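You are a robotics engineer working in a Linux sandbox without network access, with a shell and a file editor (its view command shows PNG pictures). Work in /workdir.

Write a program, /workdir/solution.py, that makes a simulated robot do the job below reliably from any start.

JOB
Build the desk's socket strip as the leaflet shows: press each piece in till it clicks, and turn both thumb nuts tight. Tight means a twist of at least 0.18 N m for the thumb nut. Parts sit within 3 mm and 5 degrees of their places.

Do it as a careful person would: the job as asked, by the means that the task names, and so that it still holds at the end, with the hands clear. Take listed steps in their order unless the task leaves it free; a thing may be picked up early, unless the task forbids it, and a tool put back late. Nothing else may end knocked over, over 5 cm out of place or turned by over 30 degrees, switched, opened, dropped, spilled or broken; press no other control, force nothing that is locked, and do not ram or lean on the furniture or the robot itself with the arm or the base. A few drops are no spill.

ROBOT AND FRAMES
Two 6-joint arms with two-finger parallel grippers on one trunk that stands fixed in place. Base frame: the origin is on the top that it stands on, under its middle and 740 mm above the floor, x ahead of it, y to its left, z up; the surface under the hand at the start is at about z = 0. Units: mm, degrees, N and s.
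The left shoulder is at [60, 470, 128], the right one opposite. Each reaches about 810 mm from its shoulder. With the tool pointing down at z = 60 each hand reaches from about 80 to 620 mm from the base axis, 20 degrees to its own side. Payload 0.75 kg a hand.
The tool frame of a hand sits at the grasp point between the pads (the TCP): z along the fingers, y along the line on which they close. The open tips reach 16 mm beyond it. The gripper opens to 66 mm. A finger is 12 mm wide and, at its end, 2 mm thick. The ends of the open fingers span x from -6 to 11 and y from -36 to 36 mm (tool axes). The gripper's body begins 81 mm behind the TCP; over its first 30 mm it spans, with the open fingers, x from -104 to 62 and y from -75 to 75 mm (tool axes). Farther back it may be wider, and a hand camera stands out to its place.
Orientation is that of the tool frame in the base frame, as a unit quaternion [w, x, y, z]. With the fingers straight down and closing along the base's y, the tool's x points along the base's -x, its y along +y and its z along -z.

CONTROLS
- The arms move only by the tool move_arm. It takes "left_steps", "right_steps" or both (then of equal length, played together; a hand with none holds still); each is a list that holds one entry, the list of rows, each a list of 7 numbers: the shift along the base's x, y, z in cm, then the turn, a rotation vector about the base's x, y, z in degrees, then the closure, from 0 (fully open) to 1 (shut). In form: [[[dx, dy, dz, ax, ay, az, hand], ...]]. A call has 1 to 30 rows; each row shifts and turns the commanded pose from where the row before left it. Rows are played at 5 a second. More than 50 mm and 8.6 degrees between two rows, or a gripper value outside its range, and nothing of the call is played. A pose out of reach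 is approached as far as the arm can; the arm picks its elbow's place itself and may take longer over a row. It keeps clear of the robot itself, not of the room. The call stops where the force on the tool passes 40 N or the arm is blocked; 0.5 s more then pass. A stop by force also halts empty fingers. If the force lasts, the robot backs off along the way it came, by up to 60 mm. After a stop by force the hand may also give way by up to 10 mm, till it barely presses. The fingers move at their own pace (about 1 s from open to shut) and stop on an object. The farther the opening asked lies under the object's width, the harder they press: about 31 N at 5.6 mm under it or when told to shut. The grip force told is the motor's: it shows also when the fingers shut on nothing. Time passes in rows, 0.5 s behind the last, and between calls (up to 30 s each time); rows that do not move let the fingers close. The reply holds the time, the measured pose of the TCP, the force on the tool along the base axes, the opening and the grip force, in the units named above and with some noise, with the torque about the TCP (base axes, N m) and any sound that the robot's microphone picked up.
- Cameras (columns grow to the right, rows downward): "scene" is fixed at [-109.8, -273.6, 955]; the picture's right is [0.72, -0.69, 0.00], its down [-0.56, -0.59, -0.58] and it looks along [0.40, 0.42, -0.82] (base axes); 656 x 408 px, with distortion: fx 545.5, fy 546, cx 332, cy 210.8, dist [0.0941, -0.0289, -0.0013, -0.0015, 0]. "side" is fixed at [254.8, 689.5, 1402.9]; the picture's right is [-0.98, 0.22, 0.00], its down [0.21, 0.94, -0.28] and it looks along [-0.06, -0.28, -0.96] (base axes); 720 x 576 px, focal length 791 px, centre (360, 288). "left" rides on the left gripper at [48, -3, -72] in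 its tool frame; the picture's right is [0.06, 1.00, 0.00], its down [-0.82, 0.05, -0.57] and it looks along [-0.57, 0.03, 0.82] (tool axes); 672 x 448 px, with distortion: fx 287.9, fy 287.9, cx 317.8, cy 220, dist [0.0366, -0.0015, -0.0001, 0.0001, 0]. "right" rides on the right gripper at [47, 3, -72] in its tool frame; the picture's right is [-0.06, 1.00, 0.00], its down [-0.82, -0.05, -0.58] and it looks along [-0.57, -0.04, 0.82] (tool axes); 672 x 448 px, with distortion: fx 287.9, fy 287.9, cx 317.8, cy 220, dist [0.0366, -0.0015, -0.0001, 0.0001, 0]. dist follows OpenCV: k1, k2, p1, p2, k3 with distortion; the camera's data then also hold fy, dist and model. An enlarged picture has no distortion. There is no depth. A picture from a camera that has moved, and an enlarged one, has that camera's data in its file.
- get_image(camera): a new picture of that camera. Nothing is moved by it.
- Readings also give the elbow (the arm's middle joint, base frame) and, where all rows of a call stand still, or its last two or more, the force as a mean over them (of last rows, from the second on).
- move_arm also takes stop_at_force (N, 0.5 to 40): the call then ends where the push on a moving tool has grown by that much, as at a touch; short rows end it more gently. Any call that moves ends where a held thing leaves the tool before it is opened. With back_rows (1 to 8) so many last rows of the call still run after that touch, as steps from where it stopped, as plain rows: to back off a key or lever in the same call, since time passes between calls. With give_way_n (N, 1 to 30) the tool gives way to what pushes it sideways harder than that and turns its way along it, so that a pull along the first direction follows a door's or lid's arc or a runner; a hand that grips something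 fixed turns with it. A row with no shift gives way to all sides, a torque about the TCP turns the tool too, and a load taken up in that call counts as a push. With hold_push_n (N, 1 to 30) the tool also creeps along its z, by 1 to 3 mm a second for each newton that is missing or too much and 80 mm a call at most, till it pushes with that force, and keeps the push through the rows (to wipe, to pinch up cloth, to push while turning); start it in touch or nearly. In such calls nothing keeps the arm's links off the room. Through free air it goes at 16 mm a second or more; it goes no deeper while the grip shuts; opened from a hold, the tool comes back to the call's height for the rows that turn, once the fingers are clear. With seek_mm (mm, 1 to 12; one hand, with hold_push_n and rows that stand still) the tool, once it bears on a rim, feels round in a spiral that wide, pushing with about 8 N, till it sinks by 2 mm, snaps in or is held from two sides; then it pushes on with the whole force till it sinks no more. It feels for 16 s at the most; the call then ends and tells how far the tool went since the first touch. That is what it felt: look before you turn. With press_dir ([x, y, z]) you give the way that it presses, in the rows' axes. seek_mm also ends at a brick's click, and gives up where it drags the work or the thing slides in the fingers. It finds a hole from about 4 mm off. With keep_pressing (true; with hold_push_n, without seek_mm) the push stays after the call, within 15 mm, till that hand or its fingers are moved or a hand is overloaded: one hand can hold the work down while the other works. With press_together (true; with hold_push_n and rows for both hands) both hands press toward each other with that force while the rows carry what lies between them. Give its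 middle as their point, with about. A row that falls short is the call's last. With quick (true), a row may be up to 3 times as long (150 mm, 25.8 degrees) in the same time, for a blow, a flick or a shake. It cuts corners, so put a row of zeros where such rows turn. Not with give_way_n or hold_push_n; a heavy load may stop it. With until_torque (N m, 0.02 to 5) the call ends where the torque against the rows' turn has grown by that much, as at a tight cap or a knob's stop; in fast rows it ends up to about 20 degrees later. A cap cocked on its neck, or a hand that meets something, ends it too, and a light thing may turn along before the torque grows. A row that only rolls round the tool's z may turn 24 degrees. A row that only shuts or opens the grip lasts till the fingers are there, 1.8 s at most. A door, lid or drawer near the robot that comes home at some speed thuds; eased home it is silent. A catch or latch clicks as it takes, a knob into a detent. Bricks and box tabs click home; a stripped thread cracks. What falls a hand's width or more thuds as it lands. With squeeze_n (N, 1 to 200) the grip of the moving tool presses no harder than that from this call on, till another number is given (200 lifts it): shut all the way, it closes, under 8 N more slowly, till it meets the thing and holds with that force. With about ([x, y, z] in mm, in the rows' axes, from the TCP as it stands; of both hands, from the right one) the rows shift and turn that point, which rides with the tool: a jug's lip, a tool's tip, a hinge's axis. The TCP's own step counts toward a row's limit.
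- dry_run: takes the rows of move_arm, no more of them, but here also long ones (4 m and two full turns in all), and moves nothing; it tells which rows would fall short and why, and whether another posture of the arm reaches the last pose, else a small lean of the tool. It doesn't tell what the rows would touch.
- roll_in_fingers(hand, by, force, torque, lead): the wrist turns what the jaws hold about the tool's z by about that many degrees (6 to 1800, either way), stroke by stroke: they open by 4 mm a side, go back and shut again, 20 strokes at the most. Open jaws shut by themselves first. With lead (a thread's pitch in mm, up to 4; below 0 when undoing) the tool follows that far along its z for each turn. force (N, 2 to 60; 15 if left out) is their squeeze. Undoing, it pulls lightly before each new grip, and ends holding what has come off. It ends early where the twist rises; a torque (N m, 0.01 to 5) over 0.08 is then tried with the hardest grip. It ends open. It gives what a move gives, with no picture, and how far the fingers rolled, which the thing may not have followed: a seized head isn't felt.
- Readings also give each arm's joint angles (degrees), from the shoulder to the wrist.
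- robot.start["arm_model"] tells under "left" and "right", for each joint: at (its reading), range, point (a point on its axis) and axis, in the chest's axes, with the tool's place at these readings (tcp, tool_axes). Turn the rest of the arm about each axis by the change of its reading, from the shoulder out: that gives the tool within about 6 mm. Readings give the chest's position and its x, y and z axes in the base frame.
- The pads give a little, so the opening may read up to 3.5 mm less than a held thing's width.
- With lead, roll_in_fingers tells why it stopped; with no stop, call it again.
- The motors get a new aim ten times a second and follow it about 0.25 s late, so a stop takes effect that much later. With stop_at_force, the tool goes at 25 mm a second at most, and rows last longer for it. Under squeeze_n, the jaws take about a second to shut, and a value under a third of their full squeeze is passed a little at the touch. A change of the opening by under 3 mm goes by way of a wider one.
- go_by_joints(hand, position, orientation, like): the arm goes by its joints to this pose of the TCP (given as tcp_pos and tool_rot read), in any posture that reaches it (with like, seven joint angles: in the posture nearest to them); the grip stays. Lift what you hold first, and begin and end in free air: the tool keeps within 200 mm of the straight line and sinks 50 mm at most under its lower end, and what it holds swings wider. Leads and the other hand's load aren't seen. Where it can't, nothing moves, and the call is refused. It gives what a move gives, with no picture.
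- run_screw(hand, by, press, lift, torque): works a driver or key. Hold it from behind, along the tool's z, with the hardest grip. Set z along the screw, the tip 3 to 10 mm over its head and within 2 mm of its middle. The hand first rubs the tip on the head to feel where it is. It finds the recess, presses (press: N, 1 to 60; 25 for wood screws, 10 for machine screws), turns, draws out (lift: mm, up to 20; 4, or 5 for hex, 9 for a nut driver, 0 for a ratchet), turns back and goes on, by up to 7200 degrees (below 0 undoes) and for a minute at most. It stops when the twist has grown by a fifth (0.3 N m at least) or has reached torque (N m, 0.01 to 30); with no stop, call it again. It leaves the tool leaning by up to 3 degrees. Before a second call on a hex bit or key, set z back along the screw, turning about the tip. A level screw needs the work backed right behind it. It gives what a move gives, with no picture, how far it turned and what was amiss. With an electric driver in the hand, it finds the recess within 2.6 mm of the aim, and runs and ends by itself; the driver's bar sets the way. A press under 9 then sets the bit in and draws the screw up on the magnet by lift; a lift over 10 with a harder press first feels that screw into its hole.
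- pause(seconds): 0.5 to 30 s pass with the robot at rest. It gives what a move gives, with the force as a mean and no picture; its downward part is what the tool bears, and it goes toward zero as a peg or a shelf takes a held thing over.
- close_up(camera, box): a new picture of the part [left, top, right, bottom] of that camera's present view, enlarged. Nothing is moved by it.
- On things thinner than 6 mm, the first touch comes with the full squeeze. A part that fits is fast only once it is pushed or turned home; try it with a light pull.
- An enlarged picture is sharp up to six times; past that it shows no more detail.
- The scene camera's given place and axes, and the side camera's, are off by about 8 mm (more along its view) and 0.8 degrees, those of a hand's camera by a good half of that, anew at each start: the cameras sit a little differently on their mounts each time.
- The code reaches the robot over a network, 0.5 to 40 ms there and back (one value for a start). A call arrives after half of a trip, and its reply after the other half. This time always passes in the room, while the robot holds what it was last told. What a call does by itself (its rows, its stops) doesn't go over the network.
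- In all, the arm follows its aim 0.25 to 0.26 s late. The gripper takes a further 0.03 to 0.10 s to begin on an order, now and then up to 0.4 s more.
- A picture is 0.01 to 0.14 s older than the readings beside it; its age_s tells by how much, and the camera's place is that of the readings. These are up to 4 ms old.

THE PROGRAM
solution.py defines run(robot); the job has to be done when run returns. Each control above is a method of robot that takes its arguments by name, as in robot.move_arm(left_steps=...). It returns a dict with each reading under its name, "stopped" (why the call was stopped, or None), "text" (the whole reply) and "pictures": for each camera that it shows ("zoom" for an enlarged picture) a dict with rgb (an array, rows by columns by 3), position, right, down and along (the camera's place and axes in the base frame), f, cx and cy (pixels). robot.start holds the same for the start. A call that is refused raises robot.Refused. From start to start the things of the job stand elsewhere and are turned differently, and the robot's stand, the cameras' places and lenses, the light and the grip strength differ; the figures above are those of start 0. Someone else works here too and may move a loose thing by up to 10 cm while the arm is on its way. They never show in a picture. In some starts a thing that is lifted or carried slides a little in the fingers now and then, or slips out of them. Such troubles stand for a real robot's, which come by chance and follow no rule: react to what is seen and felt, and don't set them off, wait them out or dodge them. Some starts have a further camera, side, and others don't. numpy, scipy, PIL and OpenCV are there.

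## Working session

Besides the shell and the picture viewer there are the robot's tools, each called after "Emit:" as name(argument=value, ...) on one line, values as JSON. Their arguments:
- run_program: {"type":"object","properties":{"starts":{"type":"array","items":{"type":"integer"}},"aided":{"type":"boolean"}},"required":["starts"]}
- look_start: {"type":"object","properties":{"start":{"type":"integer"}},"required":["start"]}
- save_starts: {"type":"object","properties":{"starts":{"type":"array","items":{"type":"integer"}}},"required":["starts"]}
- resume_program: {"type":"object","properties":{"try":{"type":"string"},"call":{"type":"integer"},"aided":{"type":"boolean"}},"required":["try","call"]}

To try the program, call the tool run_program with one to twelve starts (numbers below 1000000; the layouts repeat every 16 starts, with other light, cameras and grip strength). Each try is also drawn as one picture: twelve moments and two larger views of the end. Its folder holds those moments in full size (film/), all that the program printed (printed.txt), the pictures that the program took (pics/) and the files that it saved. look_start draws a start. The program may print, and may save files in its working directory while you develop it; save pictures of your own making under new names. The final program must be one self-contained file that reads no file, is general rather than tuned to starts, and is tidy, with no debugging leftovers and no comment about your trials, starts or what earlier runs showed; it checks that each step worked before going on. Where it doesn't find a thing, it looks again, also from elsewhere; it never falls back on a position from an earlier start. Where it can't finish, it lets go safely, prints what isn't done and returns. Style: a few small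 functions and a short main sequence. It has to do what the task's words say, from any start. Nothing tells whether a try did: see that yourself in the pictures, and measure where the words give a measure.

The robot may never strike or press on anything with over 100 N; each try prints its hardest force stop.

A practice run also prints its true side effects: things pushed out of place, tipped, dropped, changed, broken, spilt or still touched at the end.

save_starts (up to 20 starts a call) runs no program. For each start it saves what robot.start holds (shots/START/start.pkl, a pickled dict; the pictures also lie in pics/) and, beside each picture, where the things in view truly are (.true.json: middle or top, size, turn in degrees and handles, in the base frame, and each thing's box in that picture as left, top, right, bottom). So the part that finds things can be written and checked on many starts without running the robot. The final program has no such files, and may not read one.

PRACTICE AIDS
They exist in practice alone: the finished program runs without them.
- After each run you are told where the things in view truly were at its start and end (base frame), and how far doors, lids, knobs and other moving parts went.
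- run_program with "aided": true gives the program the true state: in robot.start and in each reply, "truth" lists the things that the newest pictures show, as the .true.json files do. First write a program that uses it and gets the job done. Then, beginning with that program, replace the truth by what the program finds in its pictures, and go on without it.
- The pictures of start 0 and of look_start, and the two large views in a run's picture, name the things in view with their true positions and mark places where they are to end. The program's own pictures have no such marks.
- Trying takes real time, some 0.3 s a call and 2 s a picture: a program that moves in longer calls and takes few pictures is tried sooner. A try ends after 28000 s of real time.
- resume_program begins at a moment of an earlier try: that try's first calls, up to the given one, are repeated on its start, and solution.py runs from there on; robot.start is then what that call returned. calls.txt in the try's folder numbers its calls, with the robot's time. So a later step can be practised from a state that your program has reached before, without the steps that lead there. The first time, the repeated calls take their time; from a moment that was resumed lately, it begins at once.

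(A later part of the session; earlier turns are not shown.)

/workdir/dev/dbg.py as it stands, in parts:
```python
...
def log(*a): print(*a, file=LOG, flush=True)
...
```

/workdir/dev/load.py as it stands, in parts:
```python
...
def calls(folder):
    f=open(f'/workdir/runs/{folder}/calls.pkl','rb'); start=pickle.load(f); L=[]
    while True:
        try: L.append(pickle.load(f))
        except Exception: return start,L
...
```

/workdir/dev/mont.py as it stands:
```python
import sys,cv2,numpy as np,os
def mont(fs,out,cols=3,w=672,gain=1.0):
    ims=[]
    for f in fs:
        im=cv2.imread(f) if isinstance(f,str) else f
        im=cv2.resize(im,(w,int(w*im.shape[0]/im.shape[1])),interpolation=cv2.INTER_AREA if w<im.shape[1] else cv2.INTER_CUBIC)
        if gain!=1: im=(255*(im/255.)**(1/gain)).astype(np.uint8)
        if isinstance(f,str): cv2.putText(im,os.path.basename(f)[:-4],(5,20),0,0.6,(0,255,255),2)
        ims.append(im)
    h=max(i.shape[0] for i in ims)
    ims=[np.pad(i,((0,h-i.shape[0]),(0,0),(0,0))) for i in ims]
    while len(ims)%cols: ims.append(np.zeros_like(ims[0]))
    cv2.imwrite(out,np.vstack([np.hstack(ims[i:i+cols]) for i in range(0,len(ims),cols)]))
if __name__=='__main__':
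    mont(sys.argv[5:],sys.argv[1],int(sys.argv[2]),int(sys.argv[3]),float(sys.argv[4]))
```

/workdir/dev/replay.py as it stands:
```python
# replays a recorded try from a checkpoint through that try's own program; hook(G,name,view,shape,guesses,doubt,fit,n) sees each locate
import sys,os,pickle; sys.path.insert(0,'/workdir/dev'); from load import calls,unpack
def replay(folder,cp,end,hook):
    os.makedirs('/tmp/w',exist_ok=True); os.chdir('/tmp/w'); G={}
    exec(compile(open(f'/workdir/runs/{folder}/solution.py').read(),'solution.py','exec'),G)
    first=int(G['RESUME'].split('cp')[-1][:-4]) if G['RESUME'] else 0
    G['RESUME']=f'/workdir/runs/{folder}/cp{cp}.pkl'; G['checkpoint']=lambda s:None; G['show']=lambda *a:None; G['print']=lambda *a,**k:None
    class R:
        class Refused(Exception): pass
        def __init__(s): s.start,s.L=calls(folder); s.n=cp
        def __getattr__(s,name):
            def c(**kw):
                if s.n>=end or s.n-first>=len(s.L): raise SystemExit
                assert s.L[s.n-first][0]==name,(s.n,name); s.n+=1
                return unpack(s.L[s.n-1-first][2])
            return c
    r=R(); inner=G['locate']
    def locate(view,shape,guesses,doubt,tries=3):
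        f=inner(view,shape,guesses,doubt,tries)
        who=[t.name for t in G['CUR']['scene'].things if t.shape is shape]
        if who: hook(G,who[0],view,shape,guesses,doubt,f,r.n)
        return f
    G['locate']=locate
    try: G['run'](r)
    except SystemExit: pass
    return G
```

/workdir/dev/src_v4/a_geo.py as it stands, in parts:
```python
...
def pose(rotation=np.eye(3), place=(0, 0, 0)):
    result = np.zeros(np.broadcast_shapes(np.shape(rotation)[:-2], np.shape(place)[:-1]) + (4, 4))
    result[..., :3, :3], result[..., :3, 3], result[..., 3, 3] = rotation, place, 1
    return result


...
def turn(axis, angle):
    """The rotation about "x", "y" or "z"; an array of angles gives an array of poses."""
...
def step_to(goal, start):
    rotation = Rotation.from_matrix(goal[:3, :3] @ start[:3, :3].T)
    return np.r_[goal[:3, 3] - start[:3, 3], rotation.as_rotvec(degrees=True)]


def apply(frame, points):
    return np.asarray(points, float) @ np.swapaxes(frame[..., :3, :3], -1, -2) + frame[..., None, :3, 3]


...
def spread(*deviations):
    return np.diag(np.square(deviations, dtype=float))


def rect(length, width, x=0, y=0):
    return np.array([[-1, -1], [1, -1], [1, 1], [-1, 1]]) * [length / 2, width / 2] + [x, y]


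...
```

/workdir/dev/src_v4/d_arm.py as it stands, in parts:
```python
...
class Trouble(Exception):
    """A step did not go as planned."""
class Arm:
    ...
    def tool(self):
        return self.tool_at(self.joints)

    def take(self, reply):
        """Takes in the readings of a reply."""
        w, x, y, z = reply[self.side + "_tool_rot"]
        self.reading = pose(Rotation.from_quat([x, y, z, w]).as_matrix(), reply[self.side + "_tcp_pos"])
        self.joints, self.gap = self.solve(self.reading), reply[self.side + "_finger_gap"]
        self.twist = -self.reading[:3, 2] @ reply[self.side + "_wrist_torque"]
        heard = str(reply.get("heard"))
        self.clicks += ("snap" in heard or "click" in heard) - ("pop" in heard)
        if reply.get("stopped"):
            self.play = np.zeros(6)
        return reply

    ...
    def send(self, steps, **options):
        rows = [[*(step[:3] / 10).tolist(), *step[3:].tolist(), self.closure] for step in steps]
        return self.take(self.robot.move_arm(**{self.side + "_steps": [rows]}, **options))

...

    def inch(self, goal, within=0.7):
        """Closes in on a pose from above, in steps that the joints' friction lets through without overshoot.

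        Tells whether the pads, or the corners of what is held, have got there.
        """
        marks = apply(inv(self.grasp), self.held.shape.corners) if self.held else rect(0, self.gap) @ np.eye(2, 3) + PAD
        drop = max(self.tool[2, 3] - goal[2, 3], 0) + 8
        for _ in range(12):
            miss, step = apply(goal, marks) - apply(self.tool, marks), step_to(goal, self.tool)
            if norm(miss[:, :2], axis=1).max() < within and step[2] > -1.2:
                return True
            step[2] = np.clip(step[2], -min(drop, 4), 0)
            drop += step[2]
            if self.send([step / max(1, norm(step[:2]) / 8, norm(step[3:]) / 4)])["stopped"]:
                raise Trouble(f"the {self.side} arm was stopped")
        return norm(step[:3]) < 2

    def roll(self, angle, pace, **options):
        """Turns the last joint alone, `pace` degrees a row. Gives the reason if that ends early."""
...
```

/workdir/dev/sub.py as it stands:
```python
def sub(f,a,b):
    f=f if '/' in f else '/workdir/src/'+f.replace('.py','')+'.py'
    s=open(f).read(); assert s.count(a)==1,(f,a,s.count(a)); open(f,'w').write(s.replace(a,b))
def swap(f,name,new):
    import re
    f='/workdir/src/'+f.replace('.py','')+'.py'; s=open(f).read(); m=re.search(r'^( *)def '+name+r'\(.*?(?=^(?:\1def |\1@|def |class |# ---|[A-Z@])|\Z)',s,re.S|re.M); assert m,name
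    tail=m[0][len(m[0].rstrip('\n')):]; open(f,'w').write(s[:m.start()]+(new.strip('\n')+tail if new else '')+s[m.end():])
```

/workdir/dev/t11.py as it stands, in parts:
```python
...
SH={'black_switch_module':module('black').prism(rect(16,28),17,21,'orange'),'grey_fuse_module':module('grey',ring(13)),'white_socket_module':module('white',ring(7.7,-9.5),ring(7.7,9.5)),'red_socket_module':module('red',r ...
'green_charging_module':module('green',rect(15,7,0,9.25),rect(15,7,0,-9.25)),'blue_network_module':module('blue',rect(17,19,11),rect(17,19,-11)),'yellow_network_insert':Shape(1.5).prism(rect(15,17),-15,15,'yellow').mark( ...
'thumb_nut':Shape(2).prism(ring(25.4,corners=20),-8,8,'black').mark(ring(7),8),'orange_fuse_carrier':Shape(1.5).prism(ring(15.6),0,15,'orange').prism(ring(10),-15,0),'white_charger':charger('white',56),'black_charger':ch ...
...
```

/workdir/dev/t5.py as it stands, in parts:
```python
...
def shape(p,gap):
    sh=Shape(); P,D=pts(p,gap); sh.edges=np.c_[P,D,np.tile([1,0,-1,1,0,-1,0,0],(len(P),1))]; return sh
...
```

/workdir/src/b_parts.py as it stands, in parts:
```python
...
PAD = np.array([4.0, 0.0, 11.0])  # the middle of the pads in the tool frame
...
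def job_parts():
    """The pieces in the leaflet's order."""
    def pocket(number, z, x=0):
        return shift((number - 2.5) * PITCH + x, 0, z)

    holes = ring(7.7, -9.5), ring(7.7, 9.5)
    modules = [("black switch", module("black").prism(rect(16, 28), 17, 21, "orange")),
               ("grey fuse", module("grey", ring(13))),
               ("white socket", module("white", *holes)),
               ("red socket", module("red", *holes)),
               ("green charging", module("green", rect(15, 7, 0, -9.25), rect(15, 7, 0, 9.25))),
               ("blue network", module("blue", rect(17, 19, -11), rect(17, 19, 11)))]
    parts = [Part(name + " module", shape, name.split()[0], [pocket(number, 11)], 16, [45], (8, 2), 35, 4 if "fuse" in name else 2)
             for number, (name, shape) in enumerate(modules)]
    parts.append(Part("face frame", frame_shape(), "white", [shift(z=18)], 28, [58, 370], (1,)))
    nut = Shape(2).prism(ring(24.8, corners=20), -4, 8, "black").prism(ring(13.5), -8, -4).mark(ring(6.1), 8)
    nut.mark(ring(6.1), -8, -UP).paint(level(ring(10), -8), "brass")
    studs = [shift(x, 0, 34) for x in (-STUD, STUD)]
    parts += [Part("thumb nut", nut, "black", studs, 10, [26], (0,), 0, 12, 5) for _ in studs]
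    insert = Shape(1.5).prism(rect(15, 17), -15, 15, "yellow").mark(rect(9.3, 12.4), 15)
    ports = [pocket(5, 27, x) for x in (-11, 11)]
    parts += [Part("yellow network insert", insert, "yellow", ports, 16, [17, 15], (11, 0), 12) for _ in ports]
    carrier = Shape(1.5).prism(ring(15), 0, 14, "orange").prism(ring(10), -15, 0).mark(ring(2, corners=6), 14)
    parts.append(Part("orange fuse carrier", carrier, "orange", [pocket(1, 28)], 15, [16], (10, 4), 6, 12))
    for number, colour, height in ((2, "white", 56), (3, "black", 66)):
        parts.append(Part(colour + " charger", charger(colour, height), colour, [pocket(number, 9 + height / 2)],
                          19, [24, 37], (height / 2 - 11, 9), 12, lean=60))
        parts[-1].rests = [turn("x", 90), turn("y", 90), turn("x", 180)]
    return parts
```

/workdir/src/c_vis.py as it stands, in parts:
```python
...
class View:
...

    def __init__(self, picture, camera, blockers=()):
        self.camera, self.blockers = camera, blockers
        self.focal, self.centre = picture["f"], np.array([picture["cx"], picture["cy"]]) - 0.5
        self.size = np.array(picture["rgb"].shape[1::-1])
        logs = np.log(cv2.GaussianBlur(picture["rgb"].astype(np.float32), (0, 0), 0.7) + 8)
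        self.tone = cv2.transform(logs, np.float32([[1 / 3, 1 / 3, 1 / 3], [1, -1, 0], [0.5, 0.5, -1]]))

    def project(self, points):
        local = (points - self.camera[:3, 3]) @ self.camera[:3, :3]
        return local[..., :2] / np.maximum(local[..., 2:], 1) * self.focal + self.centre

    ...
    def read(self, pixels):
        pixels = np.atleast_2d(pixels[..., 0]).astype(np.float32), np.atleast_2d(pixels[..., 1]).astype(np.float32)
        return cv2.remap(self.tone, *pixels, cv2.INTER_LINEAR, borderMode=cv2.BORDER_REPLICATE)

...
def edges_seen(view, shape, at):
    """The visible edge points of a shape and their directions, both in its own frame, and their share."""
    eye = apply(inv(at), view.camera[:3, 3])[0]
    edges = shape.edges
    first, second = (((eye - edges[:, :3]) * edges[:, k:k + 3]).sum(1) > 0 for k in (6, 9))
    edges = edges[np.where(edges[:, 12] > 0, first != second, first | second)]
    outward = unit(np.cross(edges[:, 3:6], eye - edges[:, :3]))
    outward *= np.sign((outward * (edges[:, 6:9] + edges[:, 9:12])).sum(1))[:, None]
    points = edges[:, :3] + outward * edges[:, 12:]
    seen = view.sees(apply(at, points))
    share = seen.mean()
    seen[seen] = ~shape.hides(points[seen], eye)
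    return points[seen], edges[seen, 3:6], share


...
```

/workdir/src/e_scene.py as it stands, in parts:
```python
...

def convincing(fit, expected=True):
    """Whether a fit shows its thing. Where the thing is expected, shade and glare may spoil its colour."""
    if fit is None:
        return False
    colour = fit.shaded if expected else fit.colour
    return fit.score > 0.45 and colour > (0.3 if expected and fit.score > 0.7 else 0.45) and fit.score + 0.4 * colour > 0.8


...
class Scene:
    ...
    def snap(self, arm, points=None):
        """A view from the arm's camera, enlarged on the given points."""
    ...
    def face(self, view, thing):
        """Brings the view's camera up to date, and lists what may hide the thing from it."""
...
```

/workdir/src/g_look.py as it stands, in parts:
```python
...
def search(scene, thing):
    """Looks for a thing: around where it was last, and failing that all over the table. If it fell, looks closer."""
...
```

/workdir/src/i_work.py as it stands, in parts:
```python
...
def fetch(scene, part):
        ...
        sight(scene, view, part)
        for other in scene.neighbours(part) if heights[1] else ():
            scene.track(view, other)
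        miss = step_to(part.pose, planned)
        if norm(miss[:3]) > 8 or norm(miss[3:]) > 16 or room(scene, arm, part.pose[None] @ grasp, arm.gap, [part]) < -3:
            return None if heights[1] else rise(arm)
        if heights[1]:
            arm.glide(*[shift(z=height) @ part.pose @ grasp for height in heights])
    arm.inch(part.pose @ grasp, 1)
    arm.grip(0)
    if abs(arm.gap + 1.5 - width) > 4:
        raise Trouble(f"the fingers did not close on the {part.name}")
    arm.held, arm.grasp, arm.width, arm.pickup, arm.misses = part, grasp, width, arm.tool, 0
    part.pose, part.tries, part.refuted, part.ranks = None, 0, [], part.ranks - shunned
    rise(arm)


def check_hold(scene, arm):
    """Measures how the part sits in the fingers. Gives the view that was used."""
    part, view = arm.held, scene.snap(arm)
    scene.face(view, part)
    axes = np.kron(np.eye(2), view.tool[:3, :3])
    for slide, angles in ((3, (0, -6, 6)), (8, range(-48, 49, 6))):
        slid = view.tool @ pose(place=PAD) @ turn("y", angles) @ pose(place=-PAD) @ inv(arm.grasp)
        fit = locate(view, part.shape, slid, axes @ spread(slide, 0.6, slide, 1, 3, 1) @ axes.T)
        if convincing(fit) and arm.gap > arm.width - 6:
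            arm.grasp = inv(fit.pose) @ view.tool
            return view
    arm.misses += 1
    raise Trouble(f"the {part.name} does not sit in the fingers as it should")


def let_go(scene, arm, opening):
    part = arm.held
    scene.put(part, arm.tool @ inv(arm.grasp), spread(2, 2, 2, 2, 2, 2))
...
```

```bash
cd /workdir/dev; cp -r ../src src_v5pre; cat > /tmp/e.py <<'E'
import sys; sys.path.insert(0,'/workdir/dev')
from sub import *
sub('c_vis','    share = seen.mean()\n','    share = seen.sum() / max(len(seen), 1)\n')
sub('d_arm','''        self.twist = -self.reading''','''        self.force = np.array(reply[self.side + "_contact_force"])
        self.twist = -self.reading''')
swap('d_arm','inch','''
    def inch(self, goal, within=0.7):
        """Closes in on a pose from above, in steps that the joints' friction lets through without overshoot.

        Ends when the pads, or the corners of what is held, have got there, or at a touch. Gives the distance left.
        """
        marks = apply(inv(self.grasp), self.held.shape.corners) if self.held else rect(0, self.gap) @ np.eye(2, 3) + PAD
        drop, force = max(self.tool[2, 3] - goal[2, 3], 0) + 8, self.force
        for _ in range(12):
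            miss, step = apply(goal, marks) - apply(self.tool, marks), step_to(goal, self.tool)
            if norm(miss[:, :2], axis=1).max() < within and step[2] > -1.2 or norm(self.force - force) > 12:
                break
            step[2] = np.clip(step[2], -min(drop, 4), 0)
            drop += step[2]
            if self.send([step / max(1, norm(step[:2]) / 8, norm(step[3:]) / 4)])["stopped"]:
                raise Trouble(f"the {self.side} arm was stopped")
        return norm(step_to(goal, self.tool)[:3])
''')
sub('h_grasp','''    arm.inch(part.pose @ grasp, 1)
''','''    if arm.inch(part.pose @ grasp, 1) > 7:
        raise Trouble(f"the fingers did not get down around the {part.name}")
''')
swap('h_grasp','check_hold','''
def check_hold(scene, arm):
    """Measures how the part sits in the fingers, where it may have slid or swung. Gives the view that was used."""
    part, view, fits = arm.held, scene.snap(arm), []
    scene.face(view, part)
    axes, pace = np.kron(np.eye(2), view.tool[:3, :3]), 1.7 if part.long else 6
    for slide, steps in ((3, 1), (8, 8)):
        if not any(fit.score > 0.8 for fit in fits):
            angles = pace * np.array(sorted(range(-steps, steps + 1), key=abs))
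            slid = view.tool @ pose(place=PAD) @ turn("y", angles) @ pose(place=-PAD) @ inv(arm.grasp)
            fits += filter(convincing, [locate(view, part.shape, slid, axes @ spread(slide, 0.6, slide, 1, pace / 2, 1) @ axes.T)])
    if not fits or arm.gap < arm.width - 6:
        arm.misses += 1
        raise Trouble(f"the {part.name} does not sit in the fingers as it should")
    arm.grasp = inv(max(fits, key=lambda fit: fit.merit + (fit is fits[0])).pose) @ view.tool
    return view
''')
E
python3 /tmp/e.py; cat > t59.py <<'E'
# at each logged check_hold: narrow fit against wide fit
from replay import replay
import numpy as np, sys, os, glob, re
def hook(G,who,view,shape,guesses,doubt,f,n):
    arm=view.arm
    if not arm.held or arm.held.shape is not shape or len(guesses)!=3 or not f: return
    part=arm.held; axes=np.kron(np.eye(2),view.tool[:3,:3]); pace=1.7 if part.long else 6; fs=[]
    for slide,steps in ((3,1),(8,8)):
        angles=pace*np.array(sorted(range(-steps,steps+1),key=abs))
        slid=view.tool@G['pose'](place=G['PAD'])@G['turn']('y',angles)@G['pose'](place=-G['PAD'])@np.linalg.inv(arm.grasp)
        fs.append(G['_locate'](view,shape,slid,axes@G['spread'](slide,.6,slide,1,pace/2,1)@axes.T))
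    a,b=fs; C=G['convincing']
    d=abs(G['apply'](a.pose,shape.corners)-G['apply'](b.pose,shape.corners)).max(); d0=abs(G['apply'](a.pose,shape.corners)-G['apply'](f.pose,shape.corners)).max()
    print(folder,n,who.replace(' ','_'),'old %d %.2f d0 %.1f | %d %.2f %.2f m%.1f sz%.1f | %d %.2f %.2f m%.1f sz%.1f | d %.1f'%(C(f),f.score,d0,C(a),a.score,a.colour,a.merit,getattr(a,'size',0),C(b),b.score,b.colour,b.merit,getattr(b,'size',0),d),flush=True)
for folder in sys.argv[1:]:
    txt=open(f'/workdir/runs/{folder}/log.txt').read()
    parts=re.split(r'^== cp(\d+) ',txt,flags=re.M)[1:]; cps=[int(x) for x in parts[::2]]
    for cp,end,body in zip(cps,cps[1:],parts[1::2]):
        if end>cp and re.search(r'^ (line_up|set_down|put_back)|does not sit',body,re.M):
            try: replay(folder,cp,end,hook)
            except AssertionError as e: print('ERR',folder,cp,e)
E
export OMP_NUM_THREADS=1 OPENBLAS_NUM_THREADS=1
(timeout 560 python3 t59.py 025_start6 024_start33 024_start16 025_start3 025_start7 > /tmp/h1.txt 2>&1 & timeout 560 python3 t59.py 025_start10 025_start12 024_start24 024_start47 025_start9 > /tmp/h2.txt 2>&1; wait); wc -l /tmp/h?.txt; cat /tmp/h?.txt | awk '$NF>1.5 || $8>1.5 || /ERR|Error/' | cut -c1-170
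```

```text
 124 /tmp/h1.txt
 106 /tmp/h2.txt
 230 total
ERR 025_start6 39 (39, 'move_arm')
ERR 025_start6 65 (65, 'move_arm')
ERR 025_start6 105 (105, 'move_arm')
ERR 025_start6 129 (129, 'move_arm')
ERR 025_start6 149 (149, 'move_arm')
ERR 025_start6 182 (182, 'move_arm')
ERR 025_start6 213 (213, 'move_arm')
ERR 025_start6 241 (241, 'move_arm')
ERR 025_start6 271 (271, 'move_arm')
ERR 025_start6 307 (307, 'move_arm')
ERR 025_start6 336 (336, 'move_arm')
ERR 025_start6 364 (364, 'move_arm')
ERR 025_start6 508 (508, 'move_arm')
ERR 025_start6 535 (535, 'move_arm')
ERR 025_start6 656 (656, 'move_arm')
ERR 025_start6 711 (711, 'move_arm')
ERR 025_start6 728 (728, 'move_arm')
ERR 025_start6 762 (762, 'move_arm')
ERR 025_start6 788 (788, 'move_arm')
ERR 025_start6 806 (806, 'move_arm')
ERR 025_start6 821 (821, 'move_arm')
ERR 025_start6 859 (859, 'move_arm')
ERR 025_start6 876 (876, 'move_arm')
ERR 025_start6 904 (904, 'move_arm')
ERR 025_start6 954 (954, 'move_arm')
ERR 025_start6 984 (984, 'move_arm')
ERR 025_start6 1087 (1087, 'move_arm')
025_start6 1113 black_charger old 1 0.80 d0 0.0 | 1 0.80 0.91 m5.3 sz10.9 | 1 0.72 0.94 m4.6 sz10.6 | d 6.9
025_start6 1125 black_charger old 1 0.88 d0 0.0 | 1 0.88 0.97 m6.6 sz10.9 | 1 0.73 0.91 m4.6 sz10.8 | d 6.6
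025_start6 1139 black_charger old 1 0.89 d0 0.0 | 1 0.89 0.97 m6.2 sz10.1 | 1 0.74 0.89 m4.8 sz11.0 | d 9.7
ERR 025_start6 1133 (1140, 'close_up')
ERR 024_start33 63 (63, 'move_arm')
ERR 024_start33 94 (94, 'move_arm')
ERR 024_start33 133 (133, 'move_arm')
ERR 024_start33 166 (166, 'move_arm')
ERR 024_start33 205 (205, 'move_arm')
ERR 024_start33 249 (249, 'move_arm')
ERR 024_start33 291 (291, 'move_arm')
ERR 024_start33 331 (331, 'move_arm')
ERR 024_start33 476 (476, 'move_arm')
ERR 024_start33 491 (491, 'move_arm')
ERR 024_start33 610 (610, 'move_arm')
ERR 024_start33 637 (637, 'move_arm')
ERR 024_start33 702 (702, 'move_arm')
ERR 024_start33 717 (717, 'move_arm')
ERR 024_start33 755 (755, 'move_arm')
ERR 024_start33 833 (833, 'move_arm')
ERR 024_start33 873 (873, 'move_arm')
ERR 024_start33 899 (899, 'move_arm')
ERR 024_start33 925 (925, 'move_arm')
ERR 024_start16 39 (39, 'move_arm')
ERR 024_start16 78 (78, 'move_arm')
ERR 024_start16 117 (117, 'move_arm')
ERR 024_start16 133 (133, 'move_arm')
ERR 024_start16 259 (259, 'move_arm')
ERR 024_start16 300 (300, 'move_arm')
ERR 024_start16 341 (341, 'move_arm')
ERR 024_start16 379 (379, 'move_arm')
ERR 024_start16 427 (427, 'move_arm')
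ERR 024_start16 442 (442, 'move_arm')
ERR 024_start16 598 (598, 'move_arm')
ERR 024_start16 616 (616, 'move_arm')
ERR 024_start16 750 (750, 'move_arm')
ERR 024_start16 793 (793, 'move_arm')
ERR 024_start16 807 (807, 'move_arm')
ERR 024_start16 838 (838, 'move_arm')
ERR 024_start16 879 (879, 'move_arm')
ERR 024_start16 905 (905, 'move_arm')
ERR 024_start16 940 (940, 'move_arm')
ERR 025_start3 49 (49, 'move_arm')
ERR 025_start3 97 (97, 'move_arm')
ERR 025_start3 121 (121, 'move_arm')
ERR 025_start3 140 (140, 'move_arm')
ERR 025_start3 169 (169, 'move_arm')
ERR 025_start3 213 (213, 'move_arm')
ERR 025_start3 229 (229, 'move_arm')
ERR 025_start3 245 (245, 'move_arm')
ERR 025_start3 283 (283, 'move_arm')
ERR 025_start3 310 (310, 'move_arm')
ERR 025_start3 344 (344, 'move_arm')
ERR 025_start3 382 (382, 'move_arm')
ERR 025_start3 420 (420, 'move_arm')
ERR 025_start3 454 (454, 'move_arm')
ERR 025_start3 475 (475, 'move_arm')
ERR 025_start3 503 (503, 'move_arm')
ERR 025_start3 534 (534, 'move_arm')
ERR 025_start3 552 (552, 'move_arm')
ERR 025_start3 571 (571, 'move_arm')
ERR 025_start3 591 (591, 'move_arm')
ERR 025_start3 728 (728, 'move_arm')
ERR 025_start3 757 (757, 'move_arm')
ERR 025_start3 773 (773, 'move_arm')
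ERR 025_start3 792 (792, 'move_arm')
ERR 025_start3 925 (925, 'move_arm')
ERR 025_start3 952 (952, 'move_arm')
ERR 025_start3 981 (981, 'move_arm')
ERR 025_start3 998 (998, 'move_arm')
ERR 025_start3 1043 (1043, 'move_arm')
ERR 025_start3 1097 (1097, 'move_arm')
ERR 025_start3 1126 (1126, 'move_arm')
ERR 025_start3 1156 (1156, 'move_arm')
ERR 025_start3 1185 (1185, 'move_arm')
ERR 025_start3 1221 (1221, 'move_arm')
ERR 025_start3 1239 (1239, 'move_arm')
ERR 025_start3 1258 (1258, 'move_arm')
ERR 025_start7 40 (40, 'move_arm')
ERR 025_start7 75 (75, 'move_arm')
ERR 025_start7 107 (107, 'move_arm')
ERR 025_start7 136 (136, 'move_arm')
ERR 025_start7 170 (170, 'move_arm')
ERR 025_start7 202 (202, 'move_arm')
ERR 025_start7 230 (230, 'move_arm')
ERR 025_start7 266 (266, 'move_arm')
ERR 025_start7 314 (314, 'move_arm')
ERR 025_start7 443 (443, 'move_arm')
ERR 025_start7 600 (600, 'move_arm')
ERR 025_start7 618 (618, 'move_arm')
ERR 025_start7 669 (669, 'move_arm')
ERR 025_start7 719 (719, 'move_arm')
ERR 025_start7 763 (763, 'move_arm')
ERR 025_start7 779 (779, 'move_arm')
ERR 025_start7 812 (812, 'move_arm')
ERR 025_start7 833 (833, 'move_arm')
ERR 025_start10 41 (41, 'move_arm')
ERR 025_start10 84 (84, 'move_arm')
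ERR 025_start10 103 (103, 'move_arm')
ERR 025_start10 144 (144, 'move_arm')
ERR 025_start10 176 (176, 'move_arm')
ERR 025_start10 435 (435, 'move_arm')
ERR 025_start10 452 (452, 'move_arm')
ERR 025_start10 487 (487, 'move_arm')
ERR 025_start10 523 (523, 'move_arm')
ERR 025_start10 545 (545, 'move_arm')
ERR 025_start10 578 (578, 'move_arm')
ERR 025_start10 620 (620, 'move_arm')
ERR 025_start10 721 (721, 'move_arm')
ERR 025_start10 751 (751, 'move_arm')
ERR 025_start12 43 (43, 'move_arm')
ERR 025_start12 60 (60, 'move_arm')
ERR 025_start12 87 (87, 'move_arm')
ERR 025_start12 114 (114, 'move_arm')
ERR 025_start12 147 (147, 'move_arm')
ERR 025_start12 177 (177, 'move_arm')
ERR 025_start12 216 (216, 'move_arm')
ERR 025_start12 243 (243, 'move_arm')
ERR 025_start12 273 (273, 'move_arm')
ERR 025_start12 311 (311, 'move_arm')
ERR 025_start12 351 (351, 'move_arm')
ERR 025_start12 485 (485, 'move_arm')
ERR 025_start12 512 (512, 'move_arm')
ERR 025_start12 529 (529, 'move_arm')
ERR 025_start12 547 (547, 'move_arm')
ERR 025_start12 704 (704, 'move_arm')
ERR 025_start12 731 (731, 'move_arm')
ERR 025_start12 773 (773, 'move_arm')
ERR 025_start12 790 (790, 'move_arm')
ERR 025_start12 823 (823, 'move_arm')
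ERR 025_start12 857 (857, 'move_arm')
ERR 025_start12 887 (887, 'move_arm')
ERR 025_start12 904 (904, 'move_arm')
ERR 025_start12 943 (943, 'move_arm')
ERR 025_start12 972 (972, 'move_arm')
ERR 025_start12 989 (989, 'move_arm')
ERR 024_start24 41 (41, 'move_arm')
ERR 024_start24 71 (71, 'move_arm')
ERR 024_start24 99 (99, 'move_arm')
ERR 024_start24 131 (131, 'move_arm')
ERR 024_start24 168 (168, 'move_arm')
ERR 024_start24 196 (196, 'move_arm')
ERR 024_start24 222 (222, 'move_arm')
ERR 024_start24 260 (260, 'move_arm')
ERR 024_start24 407 (407, 'move_arm')
ERR 024_start24 538 (538, 'move_arm')
ERR 024_start24 599 (599, 'move_arm')
ERR 024_start24 709 (709, 'move_arm')
ERR 024_start24 724 (724, 'move_arm')
ERR 024_start24 760 (760, 'move_arm')
ERR 024_start24 775 (775, 'move_arm')
ERR 024_start24 820 (820, 'move_arm')
ERR 024_start47 39 (39, 'move_arm')
ERR 024_start47 86 (86, 'move_arm')
ERR 024_start47 124 (124, 'move_arm')
ERR 024_start47 153 (153, 'move_arm')
ERR 024_start47 192 (192, 'move_arm')
ERR 024_start47 226 (226, 'move_arm')
ERR 024_start47 265 (265, 'move_arm')
ERR 024_start47 293 (293, 'move_arm')
ERR 024_start47 343 (343, 'move_arm')
ERR 024_start47 506 (506, 'move_arm')
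ERR 024_start47 540 (540, 'move_arm')
ERR 024_start47 672 (672, 'move_arm')
ERR 024_start47 687 (687, 'move_arm')
ERR 024_start47 744 (744, 'move_arm')
ERR 024_start47 789 (789, 'move_arm')
ERR 024_start47 810 (810, 'move_arm')
ERR 024_start47 829 (829, 'move_arm')
ERR 024_start47 857 (857, 'move_arm')
ERR 024_start47 873 (873, 'move_arm')
ERR 024_start47 926 (926, 'move_arm')
ERR 025_start9 39 (39, 'move_arm')
ERR 025_start9 67 (67, 'move_arm')
ERR 025_start9 100 (100, 'move_arm')
ERR 025_start9 132 (132, 'move_arm')
ERR 025_start9 159 (159, 'move_arm')
ERR 025_start9 178 (178, 'move_arm')
ERR 025_start9 213 (213, 'move_arm')
ERR 025_start9 247 (247, 'move_arm')
ERR 025_start9 275 (275, 'move_arm')
ERR 025_start9 320 (320, 'move_arm')
ERR 025_start9 355 (355, 'move_arm')
ERR 025_start9 390 (390, 'move_arm')
ERR 025_start9 408 (408, 'move_arm')
ERR 025_start9 450 (450, 'move_arm')
ERR 025_start9 488 (488, 'move_arm')
ERR 025_start9 633 (633, 'move_arm')
ERR 025_start9 665 (665, 'move_arm')
ERR 025_start9 820 (820, 'move_arm')
ERR 025_start9 866 (866, 'move_arm')
ERR 025_start9 899 (899, 'move_arm')
ERR 025_start9 917 (917, 'move_arm')
ERR 025_start9 948 (948, 'move_arm')
ERR 025_start9 966 (966, 'move_arm')
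ERR 025_start9 1004 (1004, 'move_arm')
ERR 025_start9 1049 (1049, 'move_arm')
ERR 025_start9 1066 (1066, 'move_arm')
ERR 025_start9 1090 (1097, 'close_up')Traceback (most recent call last):
  File "/tmp/e.py", line 24, in <module>
    sub('h_grasp','''    arm.inch(part.pose @ grasp, 1)
    ~~~^^^^^^^^^^^^^^^^^^^^^^^^^^^^^^^^^^^^^^^^^^^^^^^^
    ''','''    if arm.inch(part.pose @ grasp, 1) > 7:
    ^^^^^^^^^^^^^^^^^^^^^^^^^^^^^^^^^^^^^^^^^^^^^^^^^
            raise Trouble(f"the fingers did not get down around the {part.name}")
            ^^^^^^^^^^^^^^^^^^^^^^^^^^^^^^^^^^^^^^^^^^^^^^^^^^^^^^^^^^^^^^^^^^^^^
    ''')
    ^^^^
  File "/workdir/dev/sub.py", line 3, in sub
    s=open(f).read(); assert s.count(a)==1,(f,a,s.count(a)); open(f,'w').write(s.replace(a,b))
                             ^^^^^^^^^^^^^
AssertionError: ('/workdir/src/h_grasp.py', '    arm.inch(part.pose @ grasp, 1)\n', 0)
```

```bash
cd /workdir/dev; python3 - <<'E'
import re
s=open('/tmp/e.py').read(); i=s.index("sub('h_grasp'"); s=s[:s.index("sub('c_vis'")]+s[i:].replace("'h_grasp'","'i_work'"); exec(s)
from sub import sub
sub('/workdir/dev/replay.py',"s.start,s.L=calls(folder); s.n=cp","""
            if folder not in CACHE: CACHE.clear(); CACHE[folder]=calls(folder)
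            s.start,s.L=CACHE[folder]; s.n=cp
            s.start={**s.start,**next((r for _,_,r in s.L[:cp-first][::-1] if 'left_tool_rot' in r),{})}""")
sub('/workdir/dev/replay.py',"def replay(","CACHE={}\ndef replay(")
E
export OMP_NUM_THREADS=1 OPENBLAS_NUM_THREADS=1
timeout 200 python3 t59.py 025_start12 > /tmp/h2.txt 2>&1; wc -l /tmp/h2.txt; head -8 /tmp/h2.txt; grep -c ERR /tmp/h2.txt
```

```text
80 /tmp/h2.txt
025_start12 44 black_switch_module old 1 0.88 d0 0.0 | 1 0.88 0.91 m7.5 sz12.7 | 1 0.89 0.91 m7.6 sz12.7 | d 0.0
025_start12 46 black_switch_module old 1 0.88 d0 0.0 | 1 0.88 0.90 m7.4 sz12.7 | 1 0.88 0.90 m7.4 sz12.7 | d 0.0
025_start12 61 black_switch_module old 1 0.87 d0 0.0 | 1 0.87 0.89 m7.3 sz12.7 | 1 0.87 0.89 m7.3 sz12.7 | d 0.0
ERR 025_start12 60 (62, 'move_arm')
025_start12 88 grey_fuse_module old 1 0.76 d0 0.0 | 1 0.76 1.00 m5.7 sz11.4 | 1 0.76 1.00 m5.8 sz11.4 | d 0.0
ERR 025_start12 87 (90, 'close_up')
025_start12 115 grey_fuse_module old 1 0.87 d0 0.0 | 1 0.87 1.00 m7.0 sz11.4 | 1 0.87 1.00 m7.0 sz11.4 | d 0.0
025_start12 117 grey_fuse_module old 1 0.81 d0 0.0 | 1 0.81 0.88 m5.3 sz11.1 | 1 0.81 0.88 m5.3 sz11.1 | d 0.0
8
```

```bash
cd /workdir/dev; export OMP_NUM_THREADS=1 OPENBLAS_NUM_THREADS=1
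(timeout 560 python3 t59.py 025_start6 024_start33 024_start16 025_start3 025_start7 024_start36 > /tmp/h1.txt 2>&1 & timeout 560 python3 t59.py 025_start10 024_start24 024_start47 025_start9 025_start13 025_start5 > /tmp/h3.txt 2>&1; wait); cat /tmp/h?.txt | grep -vc ERR; cat /tmp/h?.txt | grep -v ERR | awk '($NF>1.5 && ($11<0.8||!$10)) || $8>1.5' | cut -c5-170 | sed 's/_module//; s/yellow_network_//' | head -70
```

```text
804
start6 908 white_charger old 1 0.75 d0 0.0 | 1 0.75 0.96 m5.3 sz11.3 | 1 0.82 0.97 m6.2 sz11.3 | d 2.4
start6 929 white_charger old 1 0.73 d0 0.0 | 1 0.73 0.39 m1.9 sz8.2 | 1 0.68 0.38 m1.8 sz10.0 | d 3.9
start6 985 black_charger old 1 0.63 d0 0.0 | 1 0.63 1.00 m3.6 sz10.5 | 1 0.91 1.00 m6.7 sz10.5 | d 26.8
start6 988 black_charger old 1 0.66 d0 0.0 | 1 0.66 0.83 m2.3 sz8.2 | 1 0.88 0.74 m5.4 sz10.5 | d 40.6
start6 990 black_charger old 1 0.71 d0 0.0 | 1 0.71 0.83 m3.1 sz8.2 | 1 0.90 0.82 m6.0 sz10.5 | d 45.8
start6 1003 black_charger old 1 0.70 d0 0.0 | 1 0.70 0.85 m3.0 sz8.2 | 1 0.86 0.88 m5.3 sz10.5 | d 44.0
start6 1032 black_charger old 1 0.59 d0 0.0 | 1 0.59 0.90 m2.1 sz8.2 | 1 0.58 0.95 m3.2 sz10.5 | d 30.1
start33 900 black_charger old 0 0.41 d0 0.0 | 0 0.41 0.84 m0.3 sz0.0 | 0 0.30 0.97 m-0.1 sz0.0 | d 34.7
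start33 929 black_charger old 1 0.67 d0 0.0 | 1 0.67 0.82 m3.5 sz0.0 | 1 0.77 0.90 m4.4 sz0.0 | d 45.5
start33 931 black_charger old 1 0.66 d0 0.0 | 1 0.66 0.50 m2.2 sz0.0 | 1 0.75 0.91 m4.3 sz0.0 | d 45.2
start33 937 black_charger old 1 0.70 d0 0.0 | 1 0.70 0.48 m2.5 sz0.0 | 1 0.76 0.88 m4.1 sz0.0 | d 31.8
start16 856 orange_fuse_carrier old 1 0.72 d0 0.0 | 1 0.72 0.92 m3.9 sz0.0 | 1 0.73 0.90 m3.9 sz0.0 | d 1.7
start16 914 white_charger old 1 0.78 d0 0.0 | 1 0.78 0.85 m4.7 sz0.0 | 1 0.57 1.00 m3.2 sz0.0 | d 10.6
start16 941 black_charger old 1 0.76 d0 0.0 | 1 0.76 0.94 m4.9 sz0.0 | 1 0.78 0.95 m4.7 sz0.0 | d 20.2
start16 946 black_charger old 1 0.77 d0 0.0 | 1 0.77 0.78 m4.5 sz0.0 | 1 0.81 0.84 m5.1 sz0.0 | d 14.3
start16 960 black_charger old 1 0.74 d0 0.0 | 1 0.74 0.90 m3.5 sz0.0 | 1 0.82 0.89 m5.4 sz0.0 | d 7.4
start3 572 thumb_nut old 1 0.79 d0 0.0 | 1 0.79 0.96 m3.9 sz8.1 | 1 0.82 0.96 m4.4 sz8.5 | d 4.6
start3 774 thumb_nut old 1 0.77 d0 0.0 | 1 0.77 0.97 m4.2 sz8.4 | 1 0.81 0.96 m4.5 sz8.5 | d 5.4
start3 1282 black_charger old 1 0.79 d0 0.0 | 1 0.79 0.82 m4.8 sz10.5 | 1 0.78 0.81 m4.7 sz10.5 | d 1.6
start7 735 orange_fuse_carrier old 1 0.77 d0 0.0 | 1 0.77 0.59 m2.8 sz8.4 | 1 0.81 0.64 m3.1 sz8.1 | d 11.4
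start7 815 black_charger old 1 0.70 d0 0.0 | 1 0.70 1.00 m4.5 sz10.8 | 1 0.68 1.00 m4.5 sz10.6 | d 10.2
start12 530 thumb_nut old 1 0.79 d0 0.0 | 1 0.79 0.98 m3.7 sz7.2 | 1 0.78 0.98 m4.2 sz8.1 | d 3.1
start12 828 orange_fuse_carrier old 1 0.76 d0 0.0 | 1 0.76 0.84 m3.9 sz9.0 | 1 0.79 0.84 m3.8 sz8.1 | d 12.4
start10 177 white_socket old 0 0.39 d0 0.0 | 0 0.39 0.40 m-1.1 sz8.0 | 1 0.48 0.63 m0.3 sz11.4 | d 40.5
start10 722 face_frame old 0 0.23 d0 12.2 | 1 0.53 0.34 m-1.1 sz16.1 | 0 0.24 0.16 m-6.6 sz15.7 | d 35.2
tion.py:439: RuntimeWarning: Mean of empty slice.
are = seen.mean()
t = ret.dtype.type(ret / rcount)
start10 752 face_frame old 1 0.84 d0 29.6 | 0 0.27 0.37 m-4.7 sz16.3 | 0 0.34 0.62 m-1.6 sz16.3 | d 10.6
start10 754 face_frame old 1 0.82 d0 21.2 | 0 0.29 0.28 m-4.9 sz16.3 | 1 0.58 0.46 m1.1 sz16.9 | d 22.4
start24 412 thumb_nut old 1 0.59 d0 0.0 | 1 0.59 1.00 m2.8 sz0.0 | 1 0.57 1.00 m2.7 sz0.0 | d 6.5
start24 433 thumb_nut old 1 0.47 d0 0.0 | 1 0.47 1.00 m1.4 sz0.0 | 1 0.53 1.00 m2.3 sz0.0 | d 4.4
start24 710 orange_fuse_carrier old 1 0.61 d0 0.0 | 1 0.61 0.87 m2.8 sz0.0 | 1 0.70 0.78 m2.8 sz0.0 | d 13.8
start24 729 orange_fuse_carrier old 1 0.71 d0 0.0 | 1 0.71 0.79 m3.2 sz0.0 | 1 0.60 0.80 m2.3 sz0.0 | d 3.3
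start47 559 thumb_nut old 1 0.54 d0 0.0 | 1 0.54 1.00 m2.3 sz0.0 | 1 0.61 1.00 m2.9 sz0.0 | d 8.8
start47 692 insert old 1 0.67 d0 0.0 | 1 0.67 0.71 m3.2 sz0.0 | 1 0.75 0.73 m3.5 sz0.0 | d 4.8
start47 749 insert old 1 0.68 d0 0.0 | 1 0.68 0.83 m3.8 sz0.0 | 1 0.67 0.84 m3.8 sz0.0 | d 4.6
start47 814 orange_fuse_carrier old 1 0.64 d0 0.0 | 1 0.64 0.72 m2.4 sz0.0 | 1 0.71 0.67 m2.5 sz0.0 | d 14.2
start47 830 orange_fuse_carrier old 1 0.59 d0 0.0 | 1 0.59 0.53 m1.1 sz0.0 | 1 0.72 0.49 m1.9 sz0.0 | d 11.6
start47 832 orange_fuse_carrier old 1 0.59 d0 0.0 | 1 0.59 0.57 m1.2 sz0.0 | 1 0.64 0.50 m1.3 sz0.0 | d 5.7
start47 860 white_charger old 1 0.56 d0 0.0 | 1 0.56 0.98 m3.3 sz0.0 | 1 0.57 0.94 m3.3 sz0.0 | d 2.1
start47 879 white_charger old 1 0.61 d0 0.0 | 1 0.61 0.37 m0.7 sz0.0 | 1 0.58 0.38 m0.6 sz0.0 | d 4.5
start9 1050 black_charger old 1 0.74 d0 0.0 | 1 0.74 0.94 m4.6 sz10.1 | 1 0.79 0.95 m4.5 sz9.4 | d 9.2
start13 302 face_frame old 1 0.54 d0 8.2 | 1 0.80 0.98 m7.6 sz14.0 | 1 0.59 0.81 m2.9 sz14.4 | d 20.9
start5 865 orange_fuse_carrier old 1 0.72 d0 0.0 | 1 0.72 0.57 m2.7 sz9.1 | 1 0.66 0.54 m2.1 sz9.2 | d 3.4
```

```bash
cd /workdir/dev; cat > t60.py <<'E'
# dumps logged check_hold views
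from replay import replay
import numpy as np, sys, os, re, pickle
os.makedirs('/tmp/holds',exist_ok=True)
def hook(G,who,view,shape,guesses,doubt,f,n):
    arm=view.arm
    if not arm.held or arm.held.shape is not shape or len(guesses)!=3: return
    if f and f.score>0.84 and who!='face frame': return
    d={k:v for k,v in view.__dict__.items() if k not in('arm','blockers','tone')}
    d.update(tone=view.tone.astype(np.float16),blockers=[(s.__dict__,at) for s,at in view.blockers],who=who,grasp=arm.grasp)
    pickle.dump(d,open(f'/tmp/holds/{folder}_{n}.pkl','wb'))
for folder in sys.argv[1:]:
    txt=open(f'/workdir/runs/{folder}/log.txt').read()
    parts=re.split(r'^== cp(\d+) ',txt,flags=re.M)[1:]; cps=[int(x) for x in parts[::2]]
    for cp,end,body in zip(cps,cps[1:],parts[1::2]):
        if end>cp and re.search(r'^ (line_up|set_down|put_back)|does not sit',body,re.M):
            try: replay(folder,cp,end,hook)
            except AssertionError as e: pass
E
export OMP_NUM_THREADS=1 OPENBLAS_NUM_THREADS=1
(timeout 560 python3 t60.py 025_start6 024_start33 024_start16 025_start3 025_start7 024_start36 024_start23 > /tmp/h1.txt 2>&1 & timeout 560 python3 t60.py 025_start10 024_start24 024_start47 025_start9 025_start13 025_start5 025_start12 > /tmp/h3.txt 2>&1; wait); ls /tmp/holds | wc -l; du -sh /tmp/holds; cat load.py
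```

```text
559
1.3G	/tmp/holds
import os; os.environ.setdefault('OMP_NUM_THREADS','1'); os.environ.setdefault('OPENBLAS_NUM_THREADS','1')
import glob,sys,pickle,time,json; sys.path.insert(0,'/workdir/dev')
for f in sorted(glob.glob(os.environ.get('SRC','/workdir/src')+'/[a-y]_*.py')): exec(compile(open(f).read(),f,'exec'))
from mont import mont
np.set_printoptions(suppress=True,linewidth=200,precision=2)
cv2.setNumThreads(1)
def truth(st):
    T={}
    for f in glob.glob(f'/workdir/shots/{st}/pics/*.true.json'):
        for t in json.load(open(f))['things']: T[(t['name'],tuple(t['centre']))]=t
    return list(T.values())
def draw(view,rgb,items,gain=1.4,im=None,col=(255,0,255)):
    if im is None: im=(255*(rgb[:,:,::-1]/255.)**(1/gain)).astype(np.uint8).copy()
    for sh,T in items:
        for u in view.project(apply(T,edges_seen(view,sh,T)[0])): cv2.circle(im,tuple((u*16).astype(int)),9,col,-1,cv2.LINE_AA,4)
    return im
def versus(thing,tr):
    c=[t for t in tr if thing.name in t['name']]
    if thing.pose is None or not c: return None
    t=min(c,key=lambda t:norm(thing.pose[:3,3]-t['centre'])); d=thing.pose[:3,3]-t['centre']; d[2]+=12*(thing.name=='trough')+2*('switch' in thing.name)
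    return np.r_[d,(np.degrees(np.arctan2(thing.pose[1,0],thing.pose[0,0]))-t['yaw']+90)%180-90 if thing.turns<3 else 0]
def calls(folder):
    f=open(f'/workdir/runs/{folder}/calls.pkl','rb'); start=pickle.load(f); L=[]
    while True:
        try: L.append(pickle.load(f))
        except Exception: return start,L
def unpack(r):
    r=dict(r); r['pictures']={k:{**p,'rgb':cv2.imdecode(p['rgb'],1)} for k,p in r['pictures'].items()}; return r
class Shown:
    reply=None
    def close_up(s,camera,box): return s.reply or dict(pictures=dict(zoom=s.start["pictures"][camera]))
def survey_views(folder,most=11):
    rb=Shown(); rb.start,L=calls(folder); sc=Scene(rb); V=[]; n=0
    for name,kw,r in L:
        if name=='move_arm': sc.arms['right_steps' in kw].take(r)
        else:
            arm=sc.arms[kw['camera']=='right']; rb.reply=unpack(r); n+=1
            if n<3: arm.find_mount()
            elif len(V)>=most: break
            else: V.append(sc.snap(arm)); V[-1].rgb=rb.reply['pictures']['zoom']['rgb']
    return sc,V
def true_pose(thing,t):
    c=np.array(t['centre'],float); c[2]-=12*(thing.name=='trough')+2*('switch' in thing.name)
    return shift(*c)@turn('z',t['yaw'])@thing.rests[0]
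STARTS=[0,2,3,5,6,7,8,10,12,13]
```

```bash
cd /workdir/dev; cat > holds.py <<'E'
from load import *
PARTS={p.name:p for p in job_parts()}
def load_hold(f):
    d=pickle.load(open(f if '/' in f else f'/tmp/holds/{f}.pkl','rb')); v=object.__new__(View); v.__dict__.update(d); v.tone=v.tone.astype(np.float32); B=[]
    for s,at in d['blockers']: sh=object.__new__(Shape); sh.__dict__.update(s); B.append((sh,at))
    v.blockers=B; return v,PARTS[d['who']]
def hold_fit(v,part,slide,angles,dang=3,tries=3):
    axes=np.kron(np.eye(2),v.tool[:3,:3]); angles=np.array(sorted(angles,key=abs))
    slid=v.tool@pose(place=PAD)@turn('y',angles)@pose(place=-PAD)@inv(v.grasp)
    return locate(v,part.shape,slid,axes@spread(slide,.6,slide,1,dang,1)@axes.T,tries)
def show(view, items, name):
    im = (255 * np.clip(np.exp(view.tone[..., :1] + np.dstack([-view.tone[..., 2] * 2 / 3, view.tone[..., 2] / 3 - view.tone[..., 1] / 2, view.tone[..., 2] / 3 + view.tone[..., 1] / 2])) * .5, 0, 1) ** .5).astype(np.uint8).copy()
    for (sh, T), col in zip(items, ((255, 0, 255), (0, 255, 255), (255, 255, 0))):
        for u in view.project(apply(T, edges_seen(view, sh, T)[0])): cv2.circle(im, tuple((u * 16).astype(int)), 14, col, -1, cv2.LINE_AA, 4)
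    cv2.imwrite(name, im[60:380,140:520]); return name
def slip(v,f):
    a=inv(v.tool)@f.pose@v.grasp@pose(place=PAD); return step_to(a,pose(place=PAD))[[0,2,4]]
if __name__=='__main__':
    F=[]
    for k in sys.argv[1:]:
        v,p=load_hold(k); a=hold_fit(v,p,3,(0,6,-6)); b=hold_fit(v,p,8,range(-48,49,6))
        print(k,p.name,'%.2f %.1f'%(a.score,a.merit),slip(v,a),'%.2f %.1f'%(b.score,b.merit),slip(v,b))
        F+=[show(v,[(p.shape,a.pose)],f'/tmp/{k}a.png'),show(v,[(p.shape,b.pose)],f'/tmp/{k}b.png')]
    os.system('python3 /workdir/dev/mont.py /workdir/v/a.png 4 480 1.0 '+' '.join(F))
E
python3 holds.py 024_start33_929 024_start33_937 024_start16_941 024_start16_960 024_start47_830 024_start24_433
```

```text
024_start33_929 black charger 0.82 5.0 [-0.15 -0.94  0.2 ] 0.82 5.0 [-0.15 -0.94  0.2 ]
024_start33_937 black charger 0.83 3.9 [ 0.23 -0.5   0.25] 0.78 4.3 [-2.51 11.03 25.74]
024_start16_941 black charger 0.82 5.6 [-3.2  -0.92 -0.35] 0.84 5.4 [-5.79  9.74 14.31]
024_start16_960 black charger 0.85 4.3 [-0.19 -3.31  2.37] 0.90 6.2 [-0.16 -4.16 -1.65]
024_start47_830 orange fuse carrier 0.66 1.7 [-0.63 -2.   -1.34] 0.80 2.6 [  1.95  -7.11 -33.59]
024_start24_433 thumb nut 0.63 2.8 [-0.09 -3.89 -2.16] 0.64 3.3 [ -1.17  -4.21 -19.27]
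```

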